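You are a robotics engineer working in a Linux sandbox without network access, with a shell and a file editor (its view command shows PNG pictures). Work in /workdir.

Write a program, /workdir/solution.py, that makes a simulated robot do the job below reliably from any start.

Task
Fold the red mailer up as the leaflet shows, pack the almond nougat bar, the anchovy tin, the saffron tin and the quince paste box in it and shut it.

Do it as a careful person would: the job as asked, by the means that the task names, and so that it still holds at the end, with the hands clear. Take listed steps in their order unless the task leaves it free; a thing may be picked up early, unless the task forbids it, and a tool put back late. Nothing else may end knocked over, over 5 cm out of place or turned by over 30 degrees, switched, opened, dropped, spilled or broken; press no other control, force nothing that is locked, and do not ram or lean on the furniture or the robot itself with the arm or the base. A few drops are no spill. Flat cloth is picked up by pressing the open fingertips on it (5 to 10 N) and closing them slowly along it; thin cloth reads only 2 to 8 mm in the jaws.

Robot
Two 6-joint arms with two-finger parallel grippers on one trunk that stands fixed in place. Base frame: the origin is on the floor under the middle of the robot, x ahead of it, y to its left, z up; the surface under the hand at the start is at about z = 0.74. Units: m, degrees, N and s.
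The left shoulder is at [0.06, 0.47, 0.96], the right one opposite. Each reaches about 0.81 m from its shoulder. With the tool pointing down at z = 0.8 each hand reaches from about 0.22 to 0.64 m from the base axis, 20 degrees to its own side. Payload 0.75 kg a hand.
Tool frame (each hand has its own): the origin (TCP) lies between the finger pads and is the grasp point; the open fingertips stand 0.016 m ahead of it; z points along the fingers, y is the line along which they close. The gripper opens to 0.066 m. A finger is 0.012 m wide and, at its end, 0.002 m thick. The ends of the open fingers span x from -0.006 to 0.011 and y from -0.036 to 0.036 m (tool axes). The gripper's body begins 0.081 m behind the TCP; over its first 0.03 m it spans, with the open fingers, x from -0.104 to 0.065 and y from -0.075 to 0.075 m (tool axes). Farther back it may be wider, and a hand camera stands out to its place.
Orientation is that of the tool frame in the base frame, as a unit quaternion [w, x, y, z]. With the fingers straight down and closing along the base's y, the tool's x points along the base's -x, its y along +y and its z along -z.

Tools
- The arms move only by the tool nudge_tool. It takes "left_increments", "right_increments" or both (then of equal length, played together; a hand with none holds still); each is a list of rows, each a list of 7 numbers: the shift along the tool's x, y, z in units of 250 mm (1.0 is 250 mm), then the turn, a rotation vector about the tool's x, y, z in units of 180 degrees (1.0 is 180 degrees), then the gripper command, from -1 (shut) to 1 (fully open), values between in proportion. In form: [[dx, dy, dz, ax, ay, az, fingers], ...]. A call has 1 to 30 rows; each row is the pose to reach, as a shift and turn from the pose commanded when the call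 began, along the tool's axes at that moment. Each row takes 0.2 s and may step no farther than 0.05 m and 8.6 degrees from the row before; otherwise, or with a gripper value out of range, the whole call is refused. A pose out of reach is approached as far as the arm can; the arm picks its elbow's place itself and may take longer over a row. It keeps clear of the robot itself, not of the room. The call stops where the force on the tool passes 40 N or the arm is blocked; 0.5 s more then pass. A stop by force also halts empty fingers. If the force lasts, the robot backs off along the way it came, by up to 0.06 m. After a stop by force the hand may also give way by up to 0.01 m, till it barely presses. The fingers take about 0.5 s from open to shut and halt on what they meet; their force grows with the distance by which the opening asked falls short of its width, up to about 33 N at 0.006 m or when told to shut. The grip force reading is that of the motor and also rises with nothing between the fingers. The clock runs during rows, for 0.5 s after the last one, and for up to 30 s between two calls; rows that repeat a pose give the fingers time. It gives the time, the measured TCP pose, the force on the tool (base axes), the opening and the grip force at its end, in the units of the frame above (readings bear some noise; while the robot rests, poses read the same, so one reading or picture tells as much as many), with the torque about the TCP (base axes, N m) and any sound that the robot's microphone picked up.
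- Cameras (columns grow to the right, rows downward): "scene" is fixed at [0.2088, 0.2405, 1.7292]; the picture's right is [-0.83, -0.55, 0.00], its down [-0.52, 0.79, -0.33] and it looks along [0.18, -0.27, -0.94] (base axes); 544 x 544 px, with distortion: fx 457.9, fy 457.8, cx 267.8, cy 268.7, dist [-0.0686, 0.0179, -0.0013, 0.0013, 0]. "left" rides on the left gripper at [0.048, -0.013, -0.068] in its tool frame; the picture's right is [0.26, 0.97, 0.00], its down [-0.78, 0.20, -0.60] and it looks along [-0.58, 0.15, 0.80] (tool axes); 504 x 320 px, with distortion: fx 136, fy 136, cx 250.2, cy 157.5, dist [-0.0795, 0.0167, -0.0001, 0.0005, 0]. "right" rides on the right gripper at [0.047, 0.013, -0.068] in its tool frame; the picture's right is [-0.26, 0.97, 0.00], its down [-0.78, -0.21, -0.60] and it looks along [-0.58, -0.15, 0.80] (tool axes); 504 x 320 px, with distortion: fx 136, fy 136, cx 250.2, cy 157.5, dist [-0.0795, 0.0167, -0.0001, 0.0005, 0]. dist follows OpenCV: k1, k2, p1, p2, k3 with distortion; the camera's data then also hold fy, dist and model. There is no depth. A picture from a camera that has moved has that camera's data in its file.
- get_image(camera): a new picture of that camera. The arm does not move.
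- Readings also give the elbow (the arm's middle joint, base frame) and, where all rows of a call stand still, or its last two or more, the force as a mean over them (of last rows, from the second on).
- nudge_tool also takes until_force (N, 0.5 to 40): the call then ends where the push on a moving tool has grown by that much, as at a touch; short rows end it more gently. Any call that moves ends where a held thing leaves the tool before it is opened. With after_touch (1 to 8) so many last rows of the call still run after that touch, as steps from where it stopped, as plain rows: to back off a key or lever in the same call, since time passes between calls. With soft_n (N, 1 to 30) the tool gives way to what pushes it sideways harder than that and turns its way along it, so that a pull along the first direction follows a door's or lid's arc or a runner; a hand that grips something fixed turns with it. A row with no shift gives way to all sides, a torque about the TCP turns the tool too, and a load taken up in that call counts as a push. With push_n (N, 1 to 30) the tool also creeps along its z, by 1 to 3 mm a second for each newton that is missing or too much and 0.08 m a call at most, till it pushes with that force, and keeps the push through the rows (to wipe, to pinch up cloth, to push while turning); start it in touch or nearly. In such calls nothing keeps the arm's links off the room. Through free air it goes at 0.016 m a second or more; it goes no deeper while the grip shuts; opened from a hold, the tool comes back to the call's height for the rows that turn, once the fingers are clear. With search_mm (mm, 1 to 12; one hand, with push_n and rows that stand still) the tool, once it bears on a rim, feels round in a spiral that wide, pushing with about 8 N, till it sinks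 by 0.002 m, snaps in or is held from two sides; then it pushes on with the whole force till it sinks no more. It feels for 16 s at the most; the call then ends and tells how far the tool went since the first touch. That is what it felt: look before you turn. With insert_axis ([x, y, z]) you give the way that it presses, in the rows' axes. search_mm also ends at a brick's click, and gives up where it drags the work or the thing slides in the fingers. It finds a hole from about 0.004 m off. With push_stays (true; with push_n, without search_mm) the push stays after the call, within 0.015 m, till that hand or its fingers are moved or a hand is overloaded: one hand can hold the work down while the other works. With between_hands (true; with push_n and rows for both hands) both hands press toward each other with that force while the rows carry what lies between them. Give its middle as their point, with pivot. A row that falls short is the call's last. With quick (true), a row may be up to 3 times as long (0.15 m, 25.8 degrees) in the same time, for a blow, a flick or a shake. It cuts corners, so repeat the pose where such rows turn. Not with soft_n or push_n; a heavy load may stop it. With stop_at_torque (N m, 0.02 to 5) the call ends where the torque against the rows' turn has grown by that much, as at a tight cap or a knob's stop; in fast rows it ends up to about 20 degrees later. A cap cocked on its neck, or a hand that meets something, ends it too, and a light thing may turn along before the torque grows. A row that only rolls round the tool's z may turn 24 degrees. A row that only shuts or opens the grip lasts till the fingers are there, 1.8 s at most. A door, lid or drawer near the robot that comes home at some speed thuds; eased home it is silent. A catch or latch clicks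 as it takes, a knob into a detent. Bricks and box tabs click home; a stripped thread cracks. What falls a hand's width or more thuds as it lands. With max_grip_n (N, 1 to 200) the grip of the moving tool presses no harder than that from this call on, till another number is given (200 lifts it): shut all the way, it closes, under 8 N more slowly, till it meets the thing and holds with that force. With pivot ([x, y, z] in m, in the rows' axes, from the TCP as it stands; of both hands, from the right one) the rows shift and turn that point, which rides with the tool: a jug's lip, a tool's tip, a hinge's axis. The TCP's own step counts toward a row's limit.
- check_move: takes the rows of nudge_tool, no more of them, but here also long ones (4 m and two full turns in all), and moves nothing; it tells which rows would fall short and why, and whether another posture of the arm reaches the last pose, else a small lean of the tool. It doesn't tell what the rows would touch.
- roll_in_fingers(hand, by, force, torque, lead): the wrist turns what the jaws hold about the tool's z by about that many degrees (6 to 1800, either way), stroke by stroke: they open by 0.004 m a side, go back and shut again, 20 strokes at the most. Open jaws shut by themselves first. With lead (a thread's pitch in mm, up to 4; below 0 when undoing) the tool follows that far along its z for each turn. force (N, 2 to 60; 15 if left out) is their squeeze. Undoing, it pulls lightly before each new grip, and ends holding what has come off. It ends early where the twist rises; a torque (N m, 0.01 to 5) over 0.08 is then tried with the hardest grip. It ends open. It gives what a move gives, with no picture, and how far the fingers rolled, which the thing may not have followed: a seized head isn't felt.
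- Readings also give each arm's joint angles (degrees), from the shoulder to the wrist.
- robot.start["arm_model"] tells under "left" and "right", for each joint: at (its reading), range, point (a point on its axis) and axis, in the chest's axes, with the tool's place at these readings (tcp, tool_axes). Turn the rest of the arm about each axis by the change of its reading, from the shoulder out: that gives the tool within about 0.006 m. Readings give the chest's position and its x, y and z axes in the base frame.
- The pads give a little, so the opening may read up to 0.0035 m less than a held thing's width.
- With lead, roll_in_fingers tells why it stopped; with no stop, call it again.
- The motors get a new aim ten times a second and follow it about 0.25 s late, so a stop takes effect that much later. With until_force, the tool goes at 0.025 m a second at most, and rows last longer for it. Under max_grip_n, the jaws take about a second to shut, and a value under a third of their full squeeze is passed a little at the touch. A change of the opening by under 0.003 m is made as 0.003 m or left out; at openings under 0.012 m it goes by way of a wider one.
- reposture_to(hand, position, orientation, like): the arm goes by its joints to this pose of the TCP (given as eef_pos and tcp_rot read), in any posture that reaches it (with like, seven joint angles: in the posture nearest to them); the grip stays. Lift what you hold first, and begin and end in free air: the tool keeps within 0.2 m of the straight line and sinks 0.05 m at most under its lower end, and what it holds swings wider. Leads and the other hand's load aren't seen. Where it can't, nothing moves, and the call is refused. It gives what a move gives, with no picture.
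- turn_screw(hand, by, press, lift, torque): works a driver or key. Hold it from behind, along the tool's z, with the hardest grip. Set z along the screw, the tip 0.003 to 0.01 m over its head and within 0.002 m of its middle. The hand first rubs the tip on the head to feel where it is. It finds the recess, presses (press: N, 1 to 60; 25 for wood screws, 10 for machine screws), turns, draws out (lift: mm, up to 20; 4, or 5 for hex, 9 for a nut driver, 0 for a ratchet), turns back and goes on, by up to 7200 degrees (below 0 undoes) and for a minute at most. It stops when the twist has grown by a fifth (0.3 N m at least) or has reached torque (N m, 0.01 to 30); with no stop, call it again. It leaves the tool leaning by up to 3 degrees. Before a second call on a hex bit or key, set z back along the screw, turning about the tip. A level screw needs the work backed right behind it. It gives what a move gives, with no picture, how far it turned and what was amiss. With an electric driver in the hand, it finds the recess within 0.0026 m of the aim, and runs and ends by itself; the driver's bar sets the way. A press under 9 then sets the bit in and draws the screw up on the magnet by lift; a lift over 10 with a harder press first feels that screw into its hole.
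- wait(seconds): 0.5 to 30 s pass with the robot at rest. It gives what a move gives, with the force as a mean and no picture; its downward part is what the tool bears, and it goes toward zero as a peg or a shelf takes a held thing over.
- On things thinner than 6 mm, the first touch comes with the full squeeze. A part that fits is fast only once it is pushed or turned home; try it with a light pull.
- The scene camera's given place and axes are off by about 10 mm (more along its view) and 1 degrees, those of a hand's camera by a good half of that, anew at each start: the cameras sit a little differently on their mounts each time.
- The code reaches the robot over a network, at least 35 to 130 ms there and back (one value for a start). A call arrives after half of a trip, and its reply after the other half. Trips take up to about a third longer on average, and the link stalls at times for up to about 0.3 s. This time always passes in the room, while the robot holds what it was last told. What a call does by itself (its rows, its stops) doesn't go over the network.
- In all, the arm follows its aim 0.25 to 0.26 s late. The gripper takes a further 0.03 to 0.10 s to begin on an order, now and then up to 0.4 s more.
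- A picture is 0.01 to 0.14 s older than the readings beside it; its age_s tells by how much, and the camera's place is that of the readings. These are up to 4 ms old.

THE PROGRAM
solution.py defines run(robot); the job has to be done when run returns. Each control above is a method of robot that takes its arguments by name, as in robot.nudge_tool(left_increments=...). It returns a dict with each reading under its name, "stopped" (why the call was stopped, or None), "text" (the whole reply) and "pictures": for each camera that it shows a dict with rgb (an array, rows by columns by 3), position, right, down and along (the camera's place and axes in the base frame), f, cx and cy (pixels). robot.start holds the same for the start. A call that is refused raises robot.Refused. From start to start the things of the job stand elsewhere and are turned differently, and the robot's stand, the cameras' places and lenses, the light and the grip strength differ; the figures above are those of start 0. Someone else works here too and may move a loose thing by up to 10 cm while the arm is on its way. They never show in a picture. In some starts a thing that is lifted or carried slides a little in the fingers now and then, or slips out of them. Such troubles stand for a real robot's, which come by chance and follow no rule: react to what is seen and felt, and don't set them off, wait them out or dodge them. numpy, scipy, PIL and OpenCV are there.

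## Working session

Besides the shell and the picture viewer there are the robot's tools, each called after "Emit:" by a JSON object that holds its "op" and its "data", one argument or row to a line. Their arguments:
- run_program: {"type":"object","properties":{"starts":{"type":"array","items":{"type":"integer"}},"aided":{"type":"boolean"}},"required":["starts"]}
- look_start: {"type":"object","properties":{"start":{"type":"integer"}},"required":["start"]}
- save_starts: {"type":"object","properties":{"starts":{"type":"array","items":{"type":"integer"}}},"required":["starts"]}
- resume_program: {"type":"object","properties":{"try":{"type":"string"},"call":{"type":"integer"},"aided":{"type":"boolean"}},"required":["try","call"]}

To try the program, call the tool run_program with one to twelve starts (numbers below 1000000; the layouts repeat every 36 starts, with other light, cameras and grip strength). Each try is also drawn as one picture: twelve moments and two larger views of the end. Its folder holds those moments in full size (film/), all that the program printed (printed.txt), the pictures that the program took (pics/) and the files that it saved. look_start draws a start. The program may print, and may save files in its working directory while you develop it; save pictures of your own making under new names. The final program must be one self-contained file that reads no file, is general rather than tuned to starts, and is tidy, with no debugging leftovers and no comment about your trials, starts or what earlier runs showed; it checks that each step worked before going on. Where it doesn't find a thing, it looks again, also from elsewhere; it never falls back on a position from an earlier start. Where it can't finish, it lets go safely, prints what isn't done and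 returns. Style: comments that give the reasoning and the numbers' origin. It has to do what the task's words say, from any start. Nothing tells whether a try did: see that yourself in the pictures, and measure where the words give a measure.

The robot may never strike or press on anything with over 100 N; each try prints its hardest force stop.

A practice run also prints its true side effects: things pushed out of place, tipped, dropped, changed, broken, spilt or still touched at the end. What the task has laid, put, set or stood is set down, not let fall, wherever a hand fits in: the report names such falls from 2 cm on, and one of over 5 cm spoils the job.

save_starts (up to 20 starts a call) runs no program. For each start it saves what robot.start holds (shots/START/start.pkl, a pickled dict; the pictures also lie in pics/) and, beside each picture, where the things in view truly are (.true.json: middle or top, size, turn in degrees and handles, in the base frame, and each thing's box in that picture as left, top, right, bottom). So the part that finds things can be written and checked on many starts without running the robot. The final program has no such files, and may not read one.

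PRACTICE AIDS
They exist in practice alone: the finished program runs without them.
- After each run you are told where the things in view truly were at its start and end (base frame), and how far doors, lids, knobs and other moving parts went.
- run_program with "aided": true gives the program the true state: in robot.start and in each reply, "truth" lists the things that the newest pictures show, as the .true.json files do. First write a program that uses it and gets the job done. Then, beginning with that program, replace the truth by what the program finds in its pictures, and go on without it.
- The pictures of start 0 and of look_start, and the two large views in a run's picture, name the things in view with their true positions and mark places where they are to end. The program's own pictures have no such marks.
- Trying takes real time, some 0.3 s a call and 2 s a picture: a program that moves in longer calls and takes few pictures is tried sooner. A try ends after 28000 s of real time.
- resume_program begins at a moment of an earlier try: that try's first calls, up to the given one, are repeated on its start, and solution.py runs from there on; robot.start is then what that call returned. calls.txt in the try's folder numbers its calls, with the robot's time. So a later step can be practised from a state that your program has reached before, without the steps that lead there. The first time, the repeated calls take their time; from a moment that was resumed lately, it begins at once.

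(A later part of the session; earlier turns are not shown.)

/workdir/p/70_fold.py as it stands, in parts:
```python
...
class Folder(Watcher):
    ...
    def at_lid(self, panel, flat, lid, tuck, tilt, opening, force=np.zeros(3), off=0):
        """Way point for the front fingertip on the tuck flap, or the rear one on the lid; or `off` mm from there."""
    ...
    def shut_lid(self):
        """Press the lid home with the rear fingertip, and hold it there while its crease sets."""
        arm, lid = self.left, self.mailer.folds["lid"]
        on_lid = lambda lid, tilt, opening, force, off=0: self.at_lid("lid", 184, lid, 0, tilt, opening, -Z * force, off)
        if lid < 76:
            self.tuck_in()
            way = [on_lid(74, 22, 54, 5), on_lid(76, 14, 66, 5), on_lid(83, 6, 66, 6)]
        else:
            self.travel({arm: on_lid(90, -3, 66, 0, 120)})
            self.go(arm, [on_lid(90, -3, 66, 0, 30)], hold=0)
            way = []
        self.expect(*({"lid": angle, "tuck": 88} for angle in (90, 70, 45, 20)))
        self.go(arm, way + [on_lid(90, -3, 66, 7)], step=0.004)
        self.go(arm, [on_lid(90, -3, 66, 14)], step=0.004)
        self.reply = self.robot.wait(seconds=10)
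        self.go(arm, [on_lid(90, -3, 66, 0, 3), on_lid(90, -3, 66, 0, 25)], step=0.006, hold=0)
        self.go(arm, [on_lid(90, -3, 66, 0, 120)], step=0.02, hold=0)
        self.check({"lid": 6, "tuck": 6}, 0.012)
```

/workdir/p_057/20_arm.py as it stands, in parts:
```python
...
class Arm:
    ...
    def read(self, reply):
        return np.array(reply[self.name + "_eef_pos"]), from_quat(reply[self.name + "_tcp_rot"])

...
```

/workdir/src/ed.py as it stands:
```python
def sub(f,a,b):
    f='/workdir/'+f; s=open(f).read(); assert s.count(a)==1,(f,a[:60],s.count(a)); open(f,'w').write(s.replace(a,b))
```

```bash
cd /workdir && export OMP_NUM_THREADS=1 && python3 - <<'EOF'
exec(open('/workdir/src/ed.py').read())
sub('p/70_fold.py','''        on_lid = lambda lid, tilt, opening, force, off=0: self.at_lid("lid", 184, lid, 0, tilt, opening, -Z * force, off)
        if lid < 76:
''','''
        def on_lid(angle, tilt, opening, force, off=0):
            return self.at_lid("lid", 184, angle, 0, tilt, opening, -Z * force, off)

        if lid < 76:
''')
EOF
awk 'length>120 {print FILENAME":"FNR": "$0}' p/*.py; grep -n "lid\|felt" dry.py | head -20; python3 dry.py 3 30 6 | cut -c1-150; python3 mk.py exp/all.py 059_start1002 412 059_start1029 447
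```

```text
40:        if W and (sys._getframe(2).f_code.co_name=='play') and any('drag' in x or 'open_lid' in x or 'let_up' in x or 'press' in x for x in names[:2]) and not trav: w={k:v for k,v in w.items() if '/' not in k or 'table' in k}
66:        if name in('drag','slide'): f.extra.append(name+str(a[-1].round(2).tolist() if name=='drag' else a[0][:3]))
70:for k in('drag','slide','crease','fold_wall','raise_flap','roll_flap','pack','open_lid','shut_lid','recover'): traced(k)
start 3 [0.293, 0.052] 10.0 The mailer is folded, packed and shut.
   t 867 calls 332 pics 82 drag[0.4, 0.1, -181.0] drag[0.35, 0.06, -5.0] alm:r4/76 anc:r4/76 saf:r0/-14 qui:r12/-14
start 30 [0.359, 0.191] 6.0 The mailer is folded, packed and shut.
   t 862 calls 331 pics 82 drag[0.4, 0.12, -181.0] drag[0.35, 0.06, -5.0] anc:r4/58 saf:r0/-32 qui:r12/-32 alm:r8/58
start 6 [0.29, 0.251] 10.0 The mailer is folded, packed and shut.
   t 969 calls 386 pics 94 drag[0.4, 0.18, -181.0] drag[0.35, 0.15, -5.0] drag[0.36, 0.31, -5.0] alm:l0/-62 anc:r20/-62 anc:l0/0 saf:r20/28 saf:l0/0 q
built ['exp/all.py', '059_start1002', '412', '059_start1029', '447']
```

```bash
cd /workdir && ls runs | tail -15 && wc -l solution.py p/*.py && cat mk.py
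```

```text
056_start244
056_start247
056_start249
059_start1002
059_start1003
059_start1011
059_start1017
059_start1021
059_start1023
059_start1026
059_start1028
059_start1029
059_start235
059_start236
059_start249
  2199 solution.py
     8 p/00_head.py
    69 p/10_math.py
   140 p/20_arm.py
   135 p/30_move.py
   158 p/40_mailer.py
   216 p/50_view.py
   127 p/55_items.py
   178 p/60_watch.py
   482 p/70_fold.py
   345 p/80_pack.py
   207 p/90_job.py
  4264 total
#!/usr/bin/env python3
"""mk.py exp/x.py [RUN CALL]...: dev solution = p/*.py + dev hooks + experiment;  mk.py final: p/*.py only"""
import sys,glob,pickle
src=''.join(open(f).read() for f in sorted(glob.glob('/workdir/p/*.py')))
def key(r,n):
    e=[x for x in pickle.load(open(f'/workdir/runs/{r}/log.pkl','rb')) if x['n']==int(n)][0]
    assert e.get('step') or e['state'],'no state'
    return r,n,{k:list(t['centre']) for k,t in e['T'].items() if 'centre' in t}
if sys.argv[1]!='final':
    src+='\n'+open('/workdir/src/dev.py').read()+'\nRESUME=%r\n'%([key(r,n) for r,n in zip(sys.argv[2::2],sys.argv[3::2])],)+open('/workdir/src/dev3.py').read()+open(sys.argv[1]).read()
compile(src,'solution.py','exec'); open('/workdir/solution.py','w').write(src); print('built',sys.argv[1:])
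```

```bash
cd /workdir && cat p/90_job.py && grep -n "def " p/70_fold.py p/80_pack.py
```

```text
# ---------------------------------------------------------------- the job

class Job(Packer):
    """Chooses the places and the order of the moves."""

    def __init__(self, robot):
        super().__init__(robot)
        self.creased = set()    # the wings and ears that were seen to stand square
        self.nearest = None     # the mailer's place for the lid's moves, once chosen

    def clear_of_tray(self, least, room):
        """The y, `least` or more, that leaves this much room to the tray."""
        return max(least, self.things["tray"].outline()[0][..., 1].max() + 0.012 + room)

    def working_place(self, side):
        """Where the mailer lies with that side toward the left hand: just far enough out for the wrist's
        range, because the hand comes near the leaflet at the far ear."""
        if side == "left":
            return vec(0.405, self.clear_of_tray(0.17, 0.235), -3)
        return vec(0.405, self.clear_of_tray(0.10, 0.14), -181)

    def lid_place(self):
        """As near to the right arm as the tray allows; the open lid has to stay clear of a hand over the items."""
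        if self.nearest is None:
            items = [thing for name, thing in self.things.items() if name != "tray"]
            for y in np.arange(0.055, 0.2, 0.005):
                mailer = Mailer(0.35, y, -5)
                wall = [mailer.point(x, -100, 0) for x in range(-60, 61, 20)]
                lid = [mailer.point(x, -87, 0) for x in range(60, 151, 30)]
                if (all(self.things["tray"].distance(point) > 0.014 for point in wall)
                        and all(np.linalg.norm(item.foot - point) > 0.1 for point in lid for item in items)):
                    break
            self.nearest = mailer.place
        return self.nearest

    def packing_place(self):
        """The lid's place, if the right hand reaches the floor there; else with room for an item beside the tray."""
        near = self.lid_place()
        return near if near[1] < 0.105 else vec(0.365, self.clear_of_tray(0.24, 0.265), -5)

    def bring_to(self, place, slack=(0.013, 0.03, 6)):
        """Drag the mailer to a place, unless it is near enough."""
        for _ in range(3):
            now = self.mailer.place
            if (np.abs(place - now) < slack).all():
                return
            # It is turned round where its flat flap clears the tray and the left wrist can follow.
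            least, room = (0.17, 0.235) if len(self.locked) < 2 else (0.15, 0.14)
            pivot = vec(0.41, self.clear_of_tray(least, room))
            turn = place[2] - now[2]
            if abs(turn) < 60:
                self.drag(place)
            elif now[0] > 0.445 or now[1] < 0.06:
                self.drag(vec(*pivot, now[2]))
            else:
                self.drag(vec(*pivot, now[2] + np.sign(turn) * 10), vec(*pivot, place[2]), place)

    def raise_wall(self, wall):
        y, ear = self.working_place("left")[1], f"left {wall} ear"
        # The front ear is only within the wrist's range with the mailer far out and turned to the right.
        places = {"back": vec(0.42, y, -17), "front": vec(0.398, y, -7)}
        x, now, yaw = self.mailer.place
        if wall == "front" and self.mailer.folds[wall] < 60:
            self.bring_to(places["back"], (0.016, 0.04, 5.5))
        elif not (0.275 < min(x, x + 0.185 * sind(yaw)) and x < 0.43 and now < 0.34 and abs(yaw) < 20):
            self.bring_to(vec(x.clip(0.3, 0.38), min(max(now, y), 0.3), 2), (0.016, 0.03, 5))
        self.hold_down()
        if self.mailer.folds[wall] < 10 and self.mailer.folds[ear] < 13:
            self.lift_ear(wall)
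        if self.mailer.folds[wall] >= 10 or self.mailer.folds[ear] >= 13:
            self.fold_wall(wall, places[wall])

    def fold_in(self, panel):
        side = panel.split()[0]
        if panel == "left wing":
            self.bring_to(self.lid_place(), (0.011, 0.012, 5))
        else:
            self.bring_to(self.working_place(side))
        self.hold_down()
        self.crease(panel)
        # A wing that stands at 84 degrees or less lands on the rim.
        if self.mailer.folds[panel] > max(83, 90 - 2 * self.tries):
            self.creased.add(panel)

    def lock_side(self, side):
        angles = lambda: vec(*(self.mailer.folds[name] for name in self.flap(side, 0, 0, 0)))
        lifted = lambda: angles() @ (2, 1, 1) >= 7      # about the height of the flap's edge in mm
        curled = lambda: angles() @ (0, 1, 1) >= 36
        self.bring_to(self.working_place(side), (0.03, 0.04, 10))
        self.hold_down()
        if not lifted():
            self.lift_flap(side)
        if lifted() and not curled():
            self.raise_flap(side)
        if curled():
            self.roll_flap(side)

    def fold_tuck_flap(self):
        self.bring_to(self.lid_place(), (0.016, 0.03, 8))
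        self.hold_down()
        self.open_lid()

    def pack_in(self, name):
        self.bring_to(self.packing_place(), (0.016, 0.016, 8))
        self.pack(name)

    def close_up(self):
        if self.mailer.folds["lid"] < 5:    # farther over, the tuck flap hangs where the fingers take the front wall
            self.bring_to(self.lid_place(), (0.02, 0.03, 8))
        self.shut_lid()

    def steps(self):
        """The steps in their order: what each is, whether it is done, and the move that does it."""
        folds, full = self.mailer.folds, len(self.packed) == len(STACK)
        yield "finding the tray", "tray" in self.things, lambda: self.look_over_table("tray")
        for wall in WALLS:
            yield f"raising the {wall} wall", folds[wall] > 75, lambda: self.raise_wall(wall)
        for side in SIDES:
            for ear in (f"{side} {wall} ear" for wall in WALLS):
                # Once the flap stands, it covers the ears and pushes them the rest of the way.
                yield f"folding the {ear} in", folds[ear] > 78 or folds[side + " outer"] > 30, lambda: self.fold_in(ear)
            yield f"locking the {side} side", side in self.locked, lambda: self.lock_side(side)
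        for wing in ("right wing", "left wing"):
            yield f"folding the {wing} in", wing in self.creased, lambda: self.fold_in(wing)
        yield "folding the tuck flap in", full or folds["lid"] < -38 and folds["tuck"] > 65, self.fold_tuck_flap
        for name in self.stack:
            yield f"packing the {name}", name in self.packed - set(self.things), lambda: self.pack_in(name)
        # A shut lid is seen at 90 to 96 degrees. One that is seen a little short of that is pressed twice more.
        yield "shutting the lid", folds["lid"] > (90 if self.tries < 3 else 86), self.close_up

    def withdraw(self, arm):
        """Let go; draw the hand back along its fingers, up, and out to its side, in front of the lid."""
        p, R = self.where(arm)
        arm.aim, arm.way = arm.joints(self.reply), np.zeros(6)
        if p[2] > TABLE + 0.24 or not self.mailer:
            return
        # Among the items there is little room to open; a springy flap needs a lot, or it would be carried along.
        fingers = jaws(max(self.reply[arm.name + "_grip_width"] + 0.006, 0.02))
        wide = fingers if self.mailer.folds["tuck"] > 30 else 1
        for back in (0.06, 0.03, 0):
            away = p - R[:, 2] * back + Z * 0.02
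            high = vec(*away[:2], max(away[2], TABLE + 0.14))
            if all(arm.reach(point, R, arm.aim) is not None for point in (away, high)):
                break
        self.go(arm, [(p + Z * 0.002, R, fingers)] * 3, max_grip_n=200)
        self.go(arm, [((2 * p + away) / 3, R, (fingers + wide) / 2), (away, R, wide), (high, R, None)], step=0.012)
        out = self.mailer.axes @ Y * np.sign(cosd(self.mailer.place[2])) * SIDES[arm.name]
        ahead, across = (high - self.mailer.point(0, 0, 0)) @ np.column_stack([self.mailer.axes @ X, out])
        before = high - self.mailer.axes @ X * max(0, ahead) * (across < -0.1)
        aside = before + out * max(0, 0.18 - across)
        if arm.reach(aside, R, arm.aim) is not None:
            self.go(arm, [(before, R, None), (aside, R, None)], step=0.025, hold=0)

    def clear_hands(self):
        """Set down what is held, and take both hands away from the work."""
        press_again = lambda: self.go(self.right, [(None, None, None)])    # a stop has ended the right hand's push
        for move in (lambda: self.carrying and self.put_back(), lambda: self.holding is None or press_again(),
                     lambda: self.withdraw(self.left), lambda: self.withdraw(self.right),
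                     lambda: self.park(self.right)):
            self.attempt("clearing the hands", move)
        self.carrying = self.holding = None

    def attempt(self, what, move):
        try:
            move()
            return True
        except (Failed, self.robot.Refused) as why:
            print(f"{what}: {why}")
            return False

    def recover(self):
        """After a failed move: free both hands and take stock of the mailer."""
        self.clear_hands()
        self.survey({name: 8 for name in self.mailer.folds}, 0.015)

    def work(self):
        """Do the first undone step, over and over. Returns what is left undone."""
        tried = []
        while step := next((step for step in self.steps() if not step[1]), None):
            what, _, move = step
            tried.append(what)
            self.tries = tried.count(what)
            # A lid that stays ajar has something under it, and is not to be forced.
            if self.tries > (4 if move == self.close_up else 9):
                break
            if not self.attempt(what, move):
                if not any(self.attempt("finding the mailer", self.recover) for _ in range(3)):
                    break
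            self.note_locked()
        return [what for what, done, _ in self.steps() if not done]

    def finish(self):
        self.clear_hands()
        self.attempt("clearing the hands", lambda: self.park(self.left))


def run(robot):
    job = Job(robot)
    try:
        job.settle_in()
        undone = job.work()
    except (Failed, robot.Refused) as why:
        undone = [f"everything, because {why}"]
    job.finish()
    print("Not done: " + "; ".join(undone) if undone else "The mailer is folded, packed and shut.")
p/70_fold.py:14:def pad(side, opening=OPEN):
p/70_fold.py:19:def jaws(opening):
p/70_fold.py:27:    def __init__(self, robot):
p/70_fold.py:34:    def at(self, place, R, point, fingers=None):
p/70_fold.py:39:    def felt(self, arm, point):
p/70_fold.py:44:    def check_clamp(self, panel):
p/70_fold.py:49:    def survey(self, folds=None, moved=0.005):
p/70_fold.py:70:    def check(self, spreads, moved=0.005):
p/70_fold.py:75:    def press(self, arm, p, R, force):
p/70_fold.py:81:    def hold_down(self):
p/70_fold.py:107:    def let_up(self):
p/70_fold.py:115:    def drag(self, *places):
p/70_fold.py:122:        def pose(place):
p/70_fold.py:163:    def peel(self, edge, inward, radius, force=5):
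p/70_fold.py:194:    def lift_ear(self, wall):
p/70_fold.py:203:    def fold_wall(self, wall, place):
p/70_fold.py:211:        def holding(angle, fingers=-1.0, carried=1.0):
p/70_fold.py:242:    def crease(self, panel):
p/70_fold.py:256:        def at(out, inside, opening, force=np.zeros(3), lean=0.0):
p/70_fold.py:264:        def around(angle, gap, force=0.0, lean=0.0):
p/70_fold.py:288:    def at_flap(self, side, finger, y, z, tilt, opening=66, inside=0.0):
p/70_fold.py:299:    def flap(side, *values):
p/70_fold.py:303:    def lift_flap(self, side):
p/70_fold.py:313:    def on_flap(outer, curl, depth, off=0.0):
p/70_fold.py:322:    def raise_flap(self, side):
p/70_fold.py:343:    def roll_flap(self, side):
p/70_fold.py:347:        def at(outer, curl, depth, off=0.0, squeeze=0.0):
p/70_fold.py:385:    def note_locked(self):
p/70_fold.py:396:    def open_lid(self):
p/70_fold.py:401:        def at(lid, tuck, fingers=-1.0, radius=22, y=20):
p/70_fold.py:419:    def at_lid(self, panel, flat, lid, tuck, tilt, opening, force=np.zeros(3), off=0):
p/70_fold.py:428:    def tuck_in(self):
p/70_fold.py:434:        def steer(lid, tuck, pushing=1, off=0):
p/70_fold.py:441:        def onward(*steps):
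p/70_fold.py:462:    def shut_lid(self):
p/70_fold.py:466:        def on_lid(angle, tilt, opening, force, off=0):
p/80_pack.py:14:def hand_points(opening):
p/80_pack.py:16:    def block(*ranges):
p/80_pack.py:32:    def __init__(self, robot):
p/80_pack.py:39:    def look_over_table(self, wanted):
p/80_pack.py:66:    def ground(self, points, name, rim=True):
p/80_pack.py:76:    def grounded(self, thing):
p/80_pack.py:83:    def in_mailer(self, place, beyond=0.0):
p/80_pack.py:87:    def spot(self, name):
p/80_pack.py:92:    def beside(self, name):
p/80_pack.py:97:    def over(thing, grasp, height=0.0, fingers=None):
p/80_pack.py:102:    def fits(self, p, R, opening):
p/80_pack.py:107:    def serves(self, arm, thing, grasp, opening, heights=(0, 0.08)):
p/80_pack.py:111:    def on_the_way(self, thing, goal):
p/80_pack.py:117:    def plan_grasp(self, arm, thing, goal):
p/80_pack.py:137:    def plan(self, thing):
p/80_pack.py:152:    def approach(self, arm, name, grasp, opening):
p/80_pack.py:181:    def way_out(self, thing):
p/80_pack.py:199:    def slide(self, name):
p/80_pack.py:218:    def holds(self, arm, thing):
p/80_pack.py:222:    def check_grip(self, arm, thing):
p/80_pack.py:226:    def look_in(self, arm, name, grasp):
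p/80_pack.py:233:    def shows_inside(self, name, view):
p/80_pack.py:240:    def stroke_flat(self, arm, name, grasp, inward):
p/80_pack.py:253:    def find_in_mailer(self, arm, name, grasp, slipped):
p/80_pack.py:276:    def pack(self, name):
p/80_pack.py:314:    def carry(self, arm, thing, grasp, goal):
p/80_pack.py:319:        def free(place, height):
p/80_pack.py:324:        def onward(*points, **options):
p/80_pack.py:338:    def put_back(self):
```

Emit:
{"op": "resume_program", "data": {
  "try": "059_start1029",
  "call": 447,
  "aided": true
}}

```text
start 1029: the program ran to its end; ended at 1111 s after 49 calls; force stops 0; side effects: none; picture: runs/060_start1029/film.png
truly, at the start (base frame, m): red mailer middle [0.29, 0.141, 0.741], turned -103.0 degrees; almond nougat bar middle [0.298, -0.143, 0.752], turned 18.0 degrees; red mailer inside top [0.294, 0.14, 0.743], turned -103.0 degrees; anchovy tin middle [0.323, -0.217, 0.752], turned 18.0 degrees; saffron tin middle [0.314, -0.326, 0.752], turned 108.0 degrees; quince paste box middle [0.394, -0.299, 0.752], turned 108.0 degrees; red mailer back wall middle [0.376, 0.121, 0.741], turned to -0.0 degrees (shut 90.0, open 0.0); red mailer right back ear middle [0.347, 0.003, 0.741], turned to 0.0 degrees (shut 90.0, open 0.0); red mailer right outer wall middle [0.261, 0.017, 0.741], turned to -0.0 degrees (shut 90.0, open 0.0); red mailer lid middle [0.46, 0.101, 0.741], turned to -0.0 degrees (shut 90.0, open 0.0); red mailer right lid wing middle [0.436, -0.005, 0.741], turned to 0.0 degrees (shut 90.0, open 0.0); red mailer right wall top middle [0.253, -0.015, 0.741], turned to 0.0 degrees (shut 90.0, open 0.0); red mailer right inner wall middle [0.246, -0.046, 0.741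], turned to 0.0 degrees (shut 90.0, open 0.0); red mailer front wall middle [0.205, 0.161, 0.741], turned to 0.0 degrees (shut 90.0, open 0.0); red mailer left back ear middle [0.403, 0.239, 0.741], turned to 0.0 degrees (shut 90.0, open 0.0); red mailer right front ear middle [0.178, 0.043, 0.741], turned to -0.0 degrees (shut 90.0, open 0.0)
truly, at the end (base frame, m): red mailer middle [0.458, 0.163, 0.741], turned -116.0 degrees; almond nougat bar middle [0.349, 0.058, 0.751], turned 85.0 degrees; red mailer inside top [0.461, 0.161, 0.743], turned -116.0 degrees; anchovy tin middle [0.349, 0.062, 0.768], turned 85.0 degrees; saffron tin middle [0.346, 0.022, 0.785], turned 84.0 degrees; quince paste box middle [0.352, 0.093, 0.785], turned 85.0 degrees; red mailer left front ear middle [0.433, 0.309, 0.746], turned to 9.5 degrees (shut 90.0, open 0.0); black treats tray middle [0.329, -0.236, 0.746], turned 18.0 degrees; red mailer front wall middle [0.379, 0.201, 0.741], turned to 0.0 degrees (shut 90.0, open 0.0); red mailer left wall top middle [0.528, 0.306, 0.742], turned to 0.4 degrees (shut 90.0, open 0.0); red mailer left inner wall middle [0.542, 0.335, 0.742], turned to 0.4 degrees (shut 90.0, open 0.0); red mailer left outer wall middle [0.514, 0.277, 0.742], turned to 0.0 degrees (shut 90.0, open 0.0); red mailer left lid wing middle [0.596, 0.215, 0.85], turned to -0.2 degrees (shut 90.0, open 0.0); red mailer left back ear middle [0.572, 0.241, 0.768], turned to 2.6 degrees (shut 90.0, open 0.0); red mailer lid middle [0.548, 0.118, 0.849], turned to -0.3 degrees (shut 90.0, open 0.0); red mailer right front ear middle [0.327, 0.092, 0.741], turned to -0.0 degrees (shut 90.0, open 0.0)
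truly, parts that move: red mailer back wall turns from 90 (shut) to 0 (open) degrees: -0 at the start, -0.1 to 146.3 on the way, 69 at the end; red mailer right back ear turns from 90 (shut) to 0 (open) degrees: 0 at the start, -11.4 to 0.6 on the way, -8.4 at the end; red mailer right outer wall turns from 90 (shut) to 0 (open) degrees: -0 at the start, -0.8 to 1.7 on the way, 0 at the end; red mailer lid turns from 90 (shut) to 0 (open) degrees: -0 at the start, -0.4 to -0 on the way, -0.3 at the end; red mailer right lid wing turns from 90 (shut) to 0 (open) degrees: 0 at the start, 0 to 0.5 on the way, 0.5 at the end; red mailer right wall top turns from 90 (shut) to 0 (open) degrees: 0 at the start, -0.3 to 0.6 on the way, -0 at the end; red mailer right inner wall turns from 90 (shut) to 0 (open) degrees: 0 at the start, 0 to 0.5 on the way, 0 at the end; red mailer front wall turns from 90 (shut) to 0 (open) degrees: 0 at the start, 0 to 1.9 on the way, 0 at the end
shutting the lid: the mailer isn't where it was
finding the mailer: the mailer wasn't found
finding the mailer: the mailer wasn't found
finding the mailer: the mailer wasn't found
Not done: ['shutting the lid']
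```

View /workdir/runs/060_start1029/film.png

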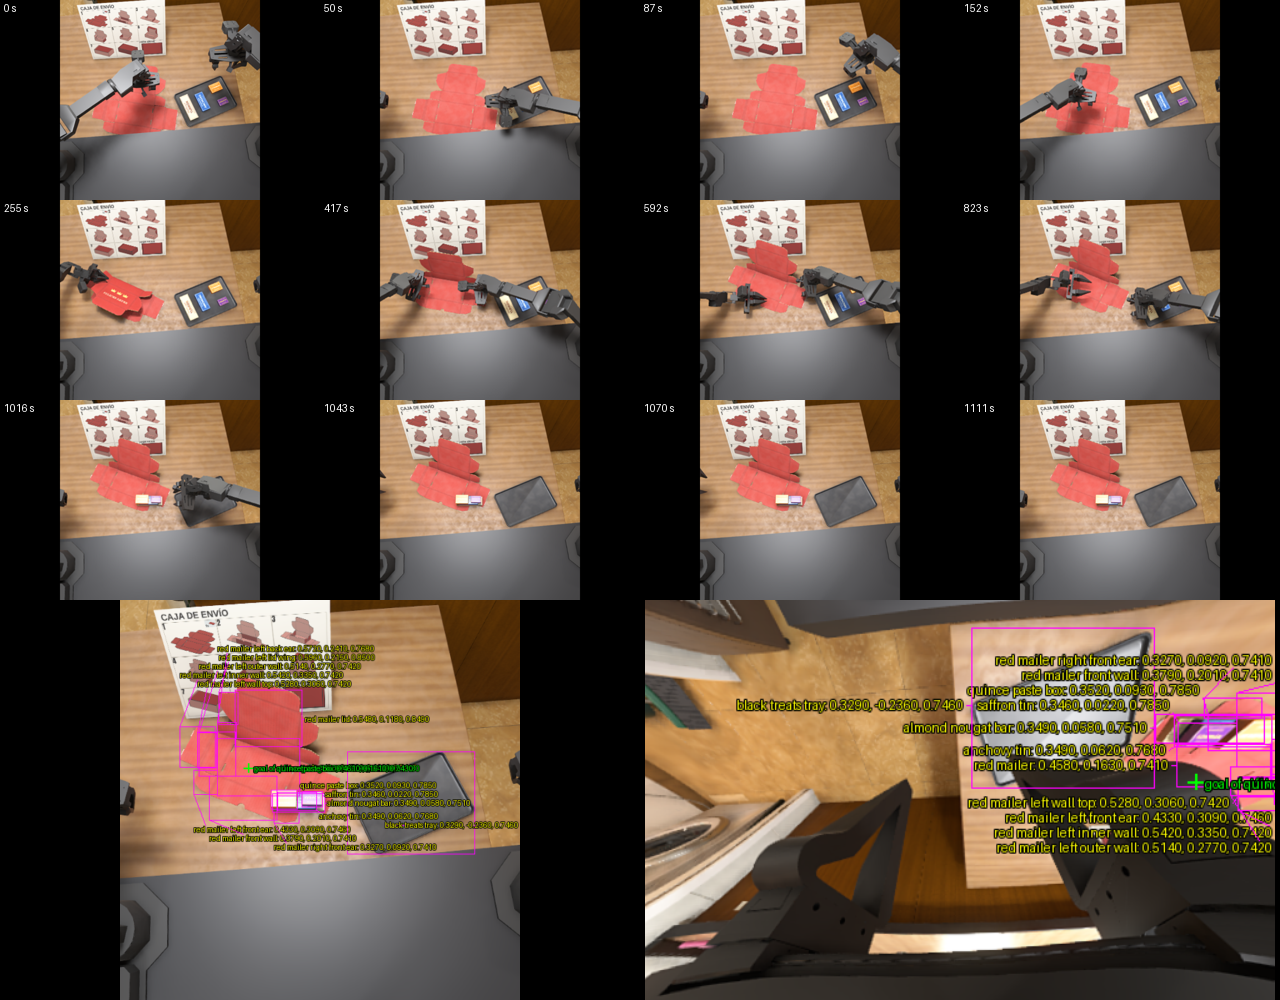

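```bash
cd /workdir && ls runs/060_start1029 && head -30 runs/060_start1029/calls.txt && head -30 runs/059_start1029/calls.txt
```

```text
calls.txt
dev.txt
film
film.png
log.pkl
pics
pics.bin
printed.txt
solution.py
1 2.9 s nudge_tool
2 3.7 s reposture_to
3 5.3 s nudge_tool
4 6.1 s reposture_to
5 6.2 s get_image
6 10.2 s nudge_tool
7 10.3 s get_image
8 14.8 s nudge_tool
9 14.9 s get_image
10 18.1 s nudge_tool
11 18.1 s get_image
12 23.0 s nudge_tool
13 23.1 s get_image
14 27.6 s nudge_tool
15 27.7 s get_image
16 31.8 s nudge_tool
17 31.9 s get_image
18 37.1 s nudge_tool
19 37.2 s get_image
20 41.2 s nudge_tool
21 44.0 s nudge_tool
22 44.1 s get_image
23 50.2 s nudge_tool
24 50.4 s get_image
25 55.8 s nudge_tool
26 55.9 s get_image
27 61.7 s nudge_tool
28 61.8 s get_image
29 65.5 s nudge_tool
30 65.6 s get_image
1 2.9 s nudge_tool
2 3.7 s reposture_to
3 5.3 s nudge_tool
4 6.1 s reposture_to
5 6.2 s get_image
6 10.2 s nudge_tool
7 10.3 s get_image
8 14.8 s nudge_tool
9 14.9 s get_image
10 18.1 s nudge_tool
11 18.1 s get_image
12 23.0 s nudge_tool
13 23.1 s get_image
14 27.6 s nudge_tool
15 27.7 s get_image
16 31.8 s nudge_tool
17 31.9 s get_image
18 37.1 s nudge_tool
19 37.2 s get_image
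20 41.2 s nudge_tool
21 44.0 s nudge_tool
22 44.1 s get_image
23 50.2 s nudge_tool
24 50.4 s get_image
25 55.8 s nudge_tool
26 55.9 s get_image
27 61.7 s nudge_tool
28 61.8 s get_image
29 65.5 s nudge_tool
30 65.6 s get_image
```

```bash
cd /workdir && export OMP_NUM_THREADS=1 && cat dryall.sh && sed -n 396,482p p/70_fold.py && python3 mk.py final && python3 /tmp/eq.py; awk 'length>120' solution.py | head; wc -l solution.py
```

```text
cd /workdir; (python3 dry.py $1 $(seq 0 17) > /tmp/d1.txt 2>&1 & python3 dry.py $1 $(seq 18 35) > /tmp/d2.txt 2>&1; wait); cat /tmp/d1.txt /tmp/d2.txt | sed 's/The mailer is folded, packed and shut./OK/; s/drag\[0.42, 0.1[0-9]*, -182.0\]//; s/calls [0-9]* pics [0-9]*//' | paste -sd' ' | sed 's/start /\n/g' | cut -c1-${2:-240}
    def open_lid(self):
        """Clamp the tuck flap from its side and bend it in, while the lid is laid back out of the hands' way."""
        arm = self.left
        angles = lambda: vec(self.mailer.folds["lid"], self.mailer.folds["tuck"])

        def at(lid, tuck, fingers=-1.0, radius=22, y=20):
            p, R = self.mailer.copy(lid=lid, tuck=tuck).on_panel("tuck", (231.6 + radius, y, 0), tool_frame(-X, -Z))
            return p - R @ TIP, R, fingers

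        self.travel({arm: at(*angles(), 0.3, 40, 220)})
        self.go(arm, [at(*angles(), 0.3, 40, 130)])
        self.look([arm], {"lid": 6, "tuck": 6})
        start = angles()
        closing = [at(*start, fingers) for fingers in (0.3, -0.1, -0.4, -0.7, -1)]
        self.go(arm, [at(*start, 0.3, 30, 90), *closing], step=0.02, hold=2)
        self.check_clamp("tuck flap")
        self.expect({"lid": -50, "tuck": 82}, {"lid": -25, "tuck": 45}, {"lid": 0, "tuck": 5})
        self.go(arm, [at(*start + (vec(-90, 138) - start) * part) for part in np.linspace(0.1, 1, 10)], step=0.015)
        self.reply = self.robot.wait(seconds=8)
        self.go(arm, [at(-75, 120), at(-60, 100), at(-47, 82), at(-47, 82, -0.6), at(-47, 82, -0.2),
                      at(-47, 82, -0.2, 70), at(-47, 82, -0.2, 80, 150)], step=0.02, hold=0)
        self.check({"lid": 12, "tuck": 15})

    def at_lid(self, panel, flat, lid, tuck, tilt, opening, force=np.zeros(3), off=0):
        """Way point for the front fingertip on the tuck flap, or the rear one on the lid; or `off` mm from there."""
        # Far back the hand also leans to the left, for its reach.
        leaning = about(X, np.interp(lid, (-50, 20), (-28, 0)))
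        R = self.mailer.axes @ leaning @ tool_frame(X * sind(tilt) - Z * cosd(tilt), X)
        p = self.mailer.copy(lid=lid, tuck=tuck).on_panel(panel, (flat, 10, -1.3 - off), R)[0]
        point = pad(-1 if panel == "tuck" else 1, opening * MM)
        return *self.left.pressing(p - R @ point, R, self.mailer.axes @ force, point), jaws(opening * MM)

    def tuck_in(self):
        """Bring the lid over with the front fingertip on the tuck flap, and steer that in behind the front wall.

        Halfway the other fingertip meets the lid, so that the two pushes all but cancel."""
        arm, lid, tuck = self.left, self.mailer.folds["lid"], self.mailer.folds["tuck"]

        def steer(lid, tuck, pushing=1, off=0):
            # The force that the two creases call for, at about 0.35 N m a radian each.
            force = (X * np.interp(lid, (-45, 0, 40, 70), (-1.5, -0.5, 1.5, 2.5))
                     + Z * np.interp(lid, (-45, 0), (-2, -4.5)))
            tilt = np.interp(lid, (10, 42, 75), (0, -8, 25))
            return self.at_lid("tuck", 261.6, lid, tuck, tilt, 44, force * pushing, off)

        def onward(*steps):
            return [steer(*step) for step in steps if step[0] > lid + 10]

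        if lid < 5:
            self.hold_down()
        p, R, fingers = steer(lid, tuck, 0, 12)
        self.travel({arm: (p + Z * 0.02 + Y * 0.16, R, fingers)})
        self.expect(*({"lid": angle, "tuck": 88} for angle in (90, 70, 45, 20, -5, -30)))
        self.go(arm, [(p + Z * 0.012 + Y * 0.05, R, None), (p, R, None)], step=0.025)
        self.go(arm, [steer(lid + 2, tuck + 6), steer(lid + 10, max(95, tuck + 8)),
                      *onward((-15, 100), (0, 102), (12, 102))], step=0.008)
        self.let_up()   # the right wing is about to pass the holding fingers
        # The flap's edge clears the front wall from 106 degrees on. If it is stiff it lands on the rim,
        # and the fingertip stays 76 mm up instead of 62. Then it is lifted and bent farther.
        for way, bend in ((onward((28, 102), (42, 106), (50, 109), (58, 111)), 112),
                          ([steer(52, 112), steer(46, 118), steer(52, 122), steer(58, 124)], 122)):
            self.go(arm, way + [steer(angle, bend) for angle in (63, 68, 73)], step=0.008)
            if self.felt(arm, pad(-1, 0.044))[2] < 71:
                return
        raise Failed("the tuck flap doesn't go in")

    def shut_lid(self):
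        """Press the lid home with the rear fingertip, and hold it there while its crease sets."""
        arm, lid = self.left, self.mailer.folds["lid"]

        def on_lid(angle, tilt, opening, force, off=0):
            return self.at_lid("lid", 184, angle, 0, tilt, opening, -Z * force, off)

        if lid < 76:
            self.tuck_in()
            way = [on_lid(74, 22, 54, 5), on_lid(76, 14, 66, 5), on_lid(83, 6, 66, 6)]
        else:
            self.travel({arm: on_lid(90, -3, 66, 0, 120)})
            self.go(arm, [on_lid(90, -3, 66, 0, 30)], hold=0)
            way = []
        self.expect(*({"lid": angle, "tuck": 88} for angle in (90, 70, 45, 20)))
        self.go(arm, way + [on_lid(90, -3, 66, 7)], step=0.004)
        self.go(arm, [on_lid(90, -3, 66, 14)], step=0.004)
        self.reply = self.robot.wait(seconds=10)
        self.go(arm, [on_lid(90, -3, 66, 0, 3), on_lid(90, -3, 66, 0, 25)], step=0.006, hold=0)
        self.go(arm, [on_lid(90, -3, 66, 0, 120)], step=0.02, hold=0)
        self.check({"lid": 6, "tuck": 6}, 0.012)
built ['final']
1000 0.0 [  0.45  -0.21   0.74 104.     0.88]
1001 0.0 [ 0.37 -0.15  0.74 12.    0.91]
0.0
{'_', 'run'}
2065 solution.py
```

```bash
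cd /workdir && export OMP_NUM_THREADS=1 && time bash dryall.sh "" 60; python3 mk.py final; md5sum solution.py; cp -r p p_061
```

```text
0 [0.35, 0.148] 10.0 OK    t 860  drag[0.4, 0.1, -181.0] dra
1 [0.35, 0.197] -10.0 OK    t 859  drag[0.4, 0.1, -181.0] dr
2 [0.304, 0.177] -8.0 OK    t 856  drag[0.4, 0.1, -181.0] dr
3 [0.293, 0.052] 10.0 OK    t 867  drag[0.4, 0.1, -181.0] dr
4 [0.296, 0.181] 8.0 OK    t 858  drag[0.4, 0.1, -181.0] dra
5 [0.344, 0.061] 10.0 OK    t 866  drag[0.4, 0.1, -181.0] dr
6 [0.29, 0.251] 10.0 OK    t 969  drag[0.4, 0.18, -181.0] dr
7 [0.253, 0.152] -1.0 OK    t 906  drag[0.3, 0.17, 2.0] drag
8 [0.314, 0.217] -2.0 OK    t 858  drag[0.4, 0.1, -181.0] dr
9 [0.349, 0.161] -12.0 OK    t 859  drag[0.4, 0.1, -181.0] d
10 [0.341, 0.226] 5.0 OK    t 878  drag[0.4, 0.16, -181.0] d
11 [0.299, 0.164] 7.0 OK    t 860  drag[0.4, 0.1, -181.0] dr
12 [0.252, 0.15] 2.0 OK    t 881  drag[0.3, 0.17, 2.0] drag[
13 [0.406, 0.235] 8.0 OK    t 862  drag[0.4, 0.12, -181.0] d
14 [0.292, 0.162] -12.0 OK    t 879  drag[0.3, 0.17, 2.0] dr
15 [0.398, 0.219] -5.0 OK    t 881  drag[0.4, 0.1, -181.0] d
16 [0.344, 0.172] 15.0 OK    t 864  drag[0.4, 0.1, -181.0] d
17 [0.345, 0.259] -1.0 OK    t 858  drag[0.4, 0.1, -181.0] d
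18 [0.303, 0.322] 2.0 OK    t 968  drag[0.4, 0.2, -181.0] dr
19 [0.347, 0.118] -4.0 OK    t 859  drag[0.4, 0.1, -181.0] d
20 [0.342, 0.151] 15.0 OK    t 861  drag[0.4, 0.1, -181.0] d
21 [0.29, 0.141] -13.0 OK    t 880  drag[0.3, 0.17, 2.0] dra
22 [0.302, 0.229] -7.0 OK    t 858  drag[0.4, 0.12, -181.0] 
23 [0.304, 0.226] -1.0 OK    t 859  drag[0.4, 0.1, -181.0] d
24 [0.247, 0.242] 10.0 OK    t 886  drag[0.3, 0.24, 2.0] dra
25 [0.262, 0.141] 4.0 OK    t 900  drag[0.3, 0.17, 2.0] drag
26 [0.303, 0.205] -3.0 OK    t 858  drag[0.4, 0.1, -181.0] d
27 [0.251, 0.144] 12.0 OK    t 908  drag[0.3, 0.17, 2.0] dra
28 [0.361, 0.202] -3.0 OK    t 859  drag[0.4, 0.1, -181.0] d
29 [0.297, 0.303] -12.0 OK    t 962  drag[0.3, 0.3, 2.0] dra
30 [0.359, 0.191] 6.0 OK    t 862  drag[0.4, 0.12, -181.0] d
31 [0.41, 0.284] 1.0 OK    t 974  drag[0.4, 0.16, -181.0] dr
32 [0.405, 0.19] 9.0 OK    t 864  drag[0.4, 0.1, -181.0] dra
33 [0.3, 0.201] 1.0 OK    t 857  drag[0.4, 0.11, -181.0] dra
34 [0.302, 0.18] 9.0 OK    t 856  drag[0.4, 0.1, -181.0] dra
35 [0.391, 0.304] 1.0 OK    t 867  drag[0.4, 0.1, -181.0] dr
built ['final']
f36d8bccb87f05a2fec6f7a63730c3d7  solution.py
real	2m7.109s
user	4m5.862s
sys	0m0.478s
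```

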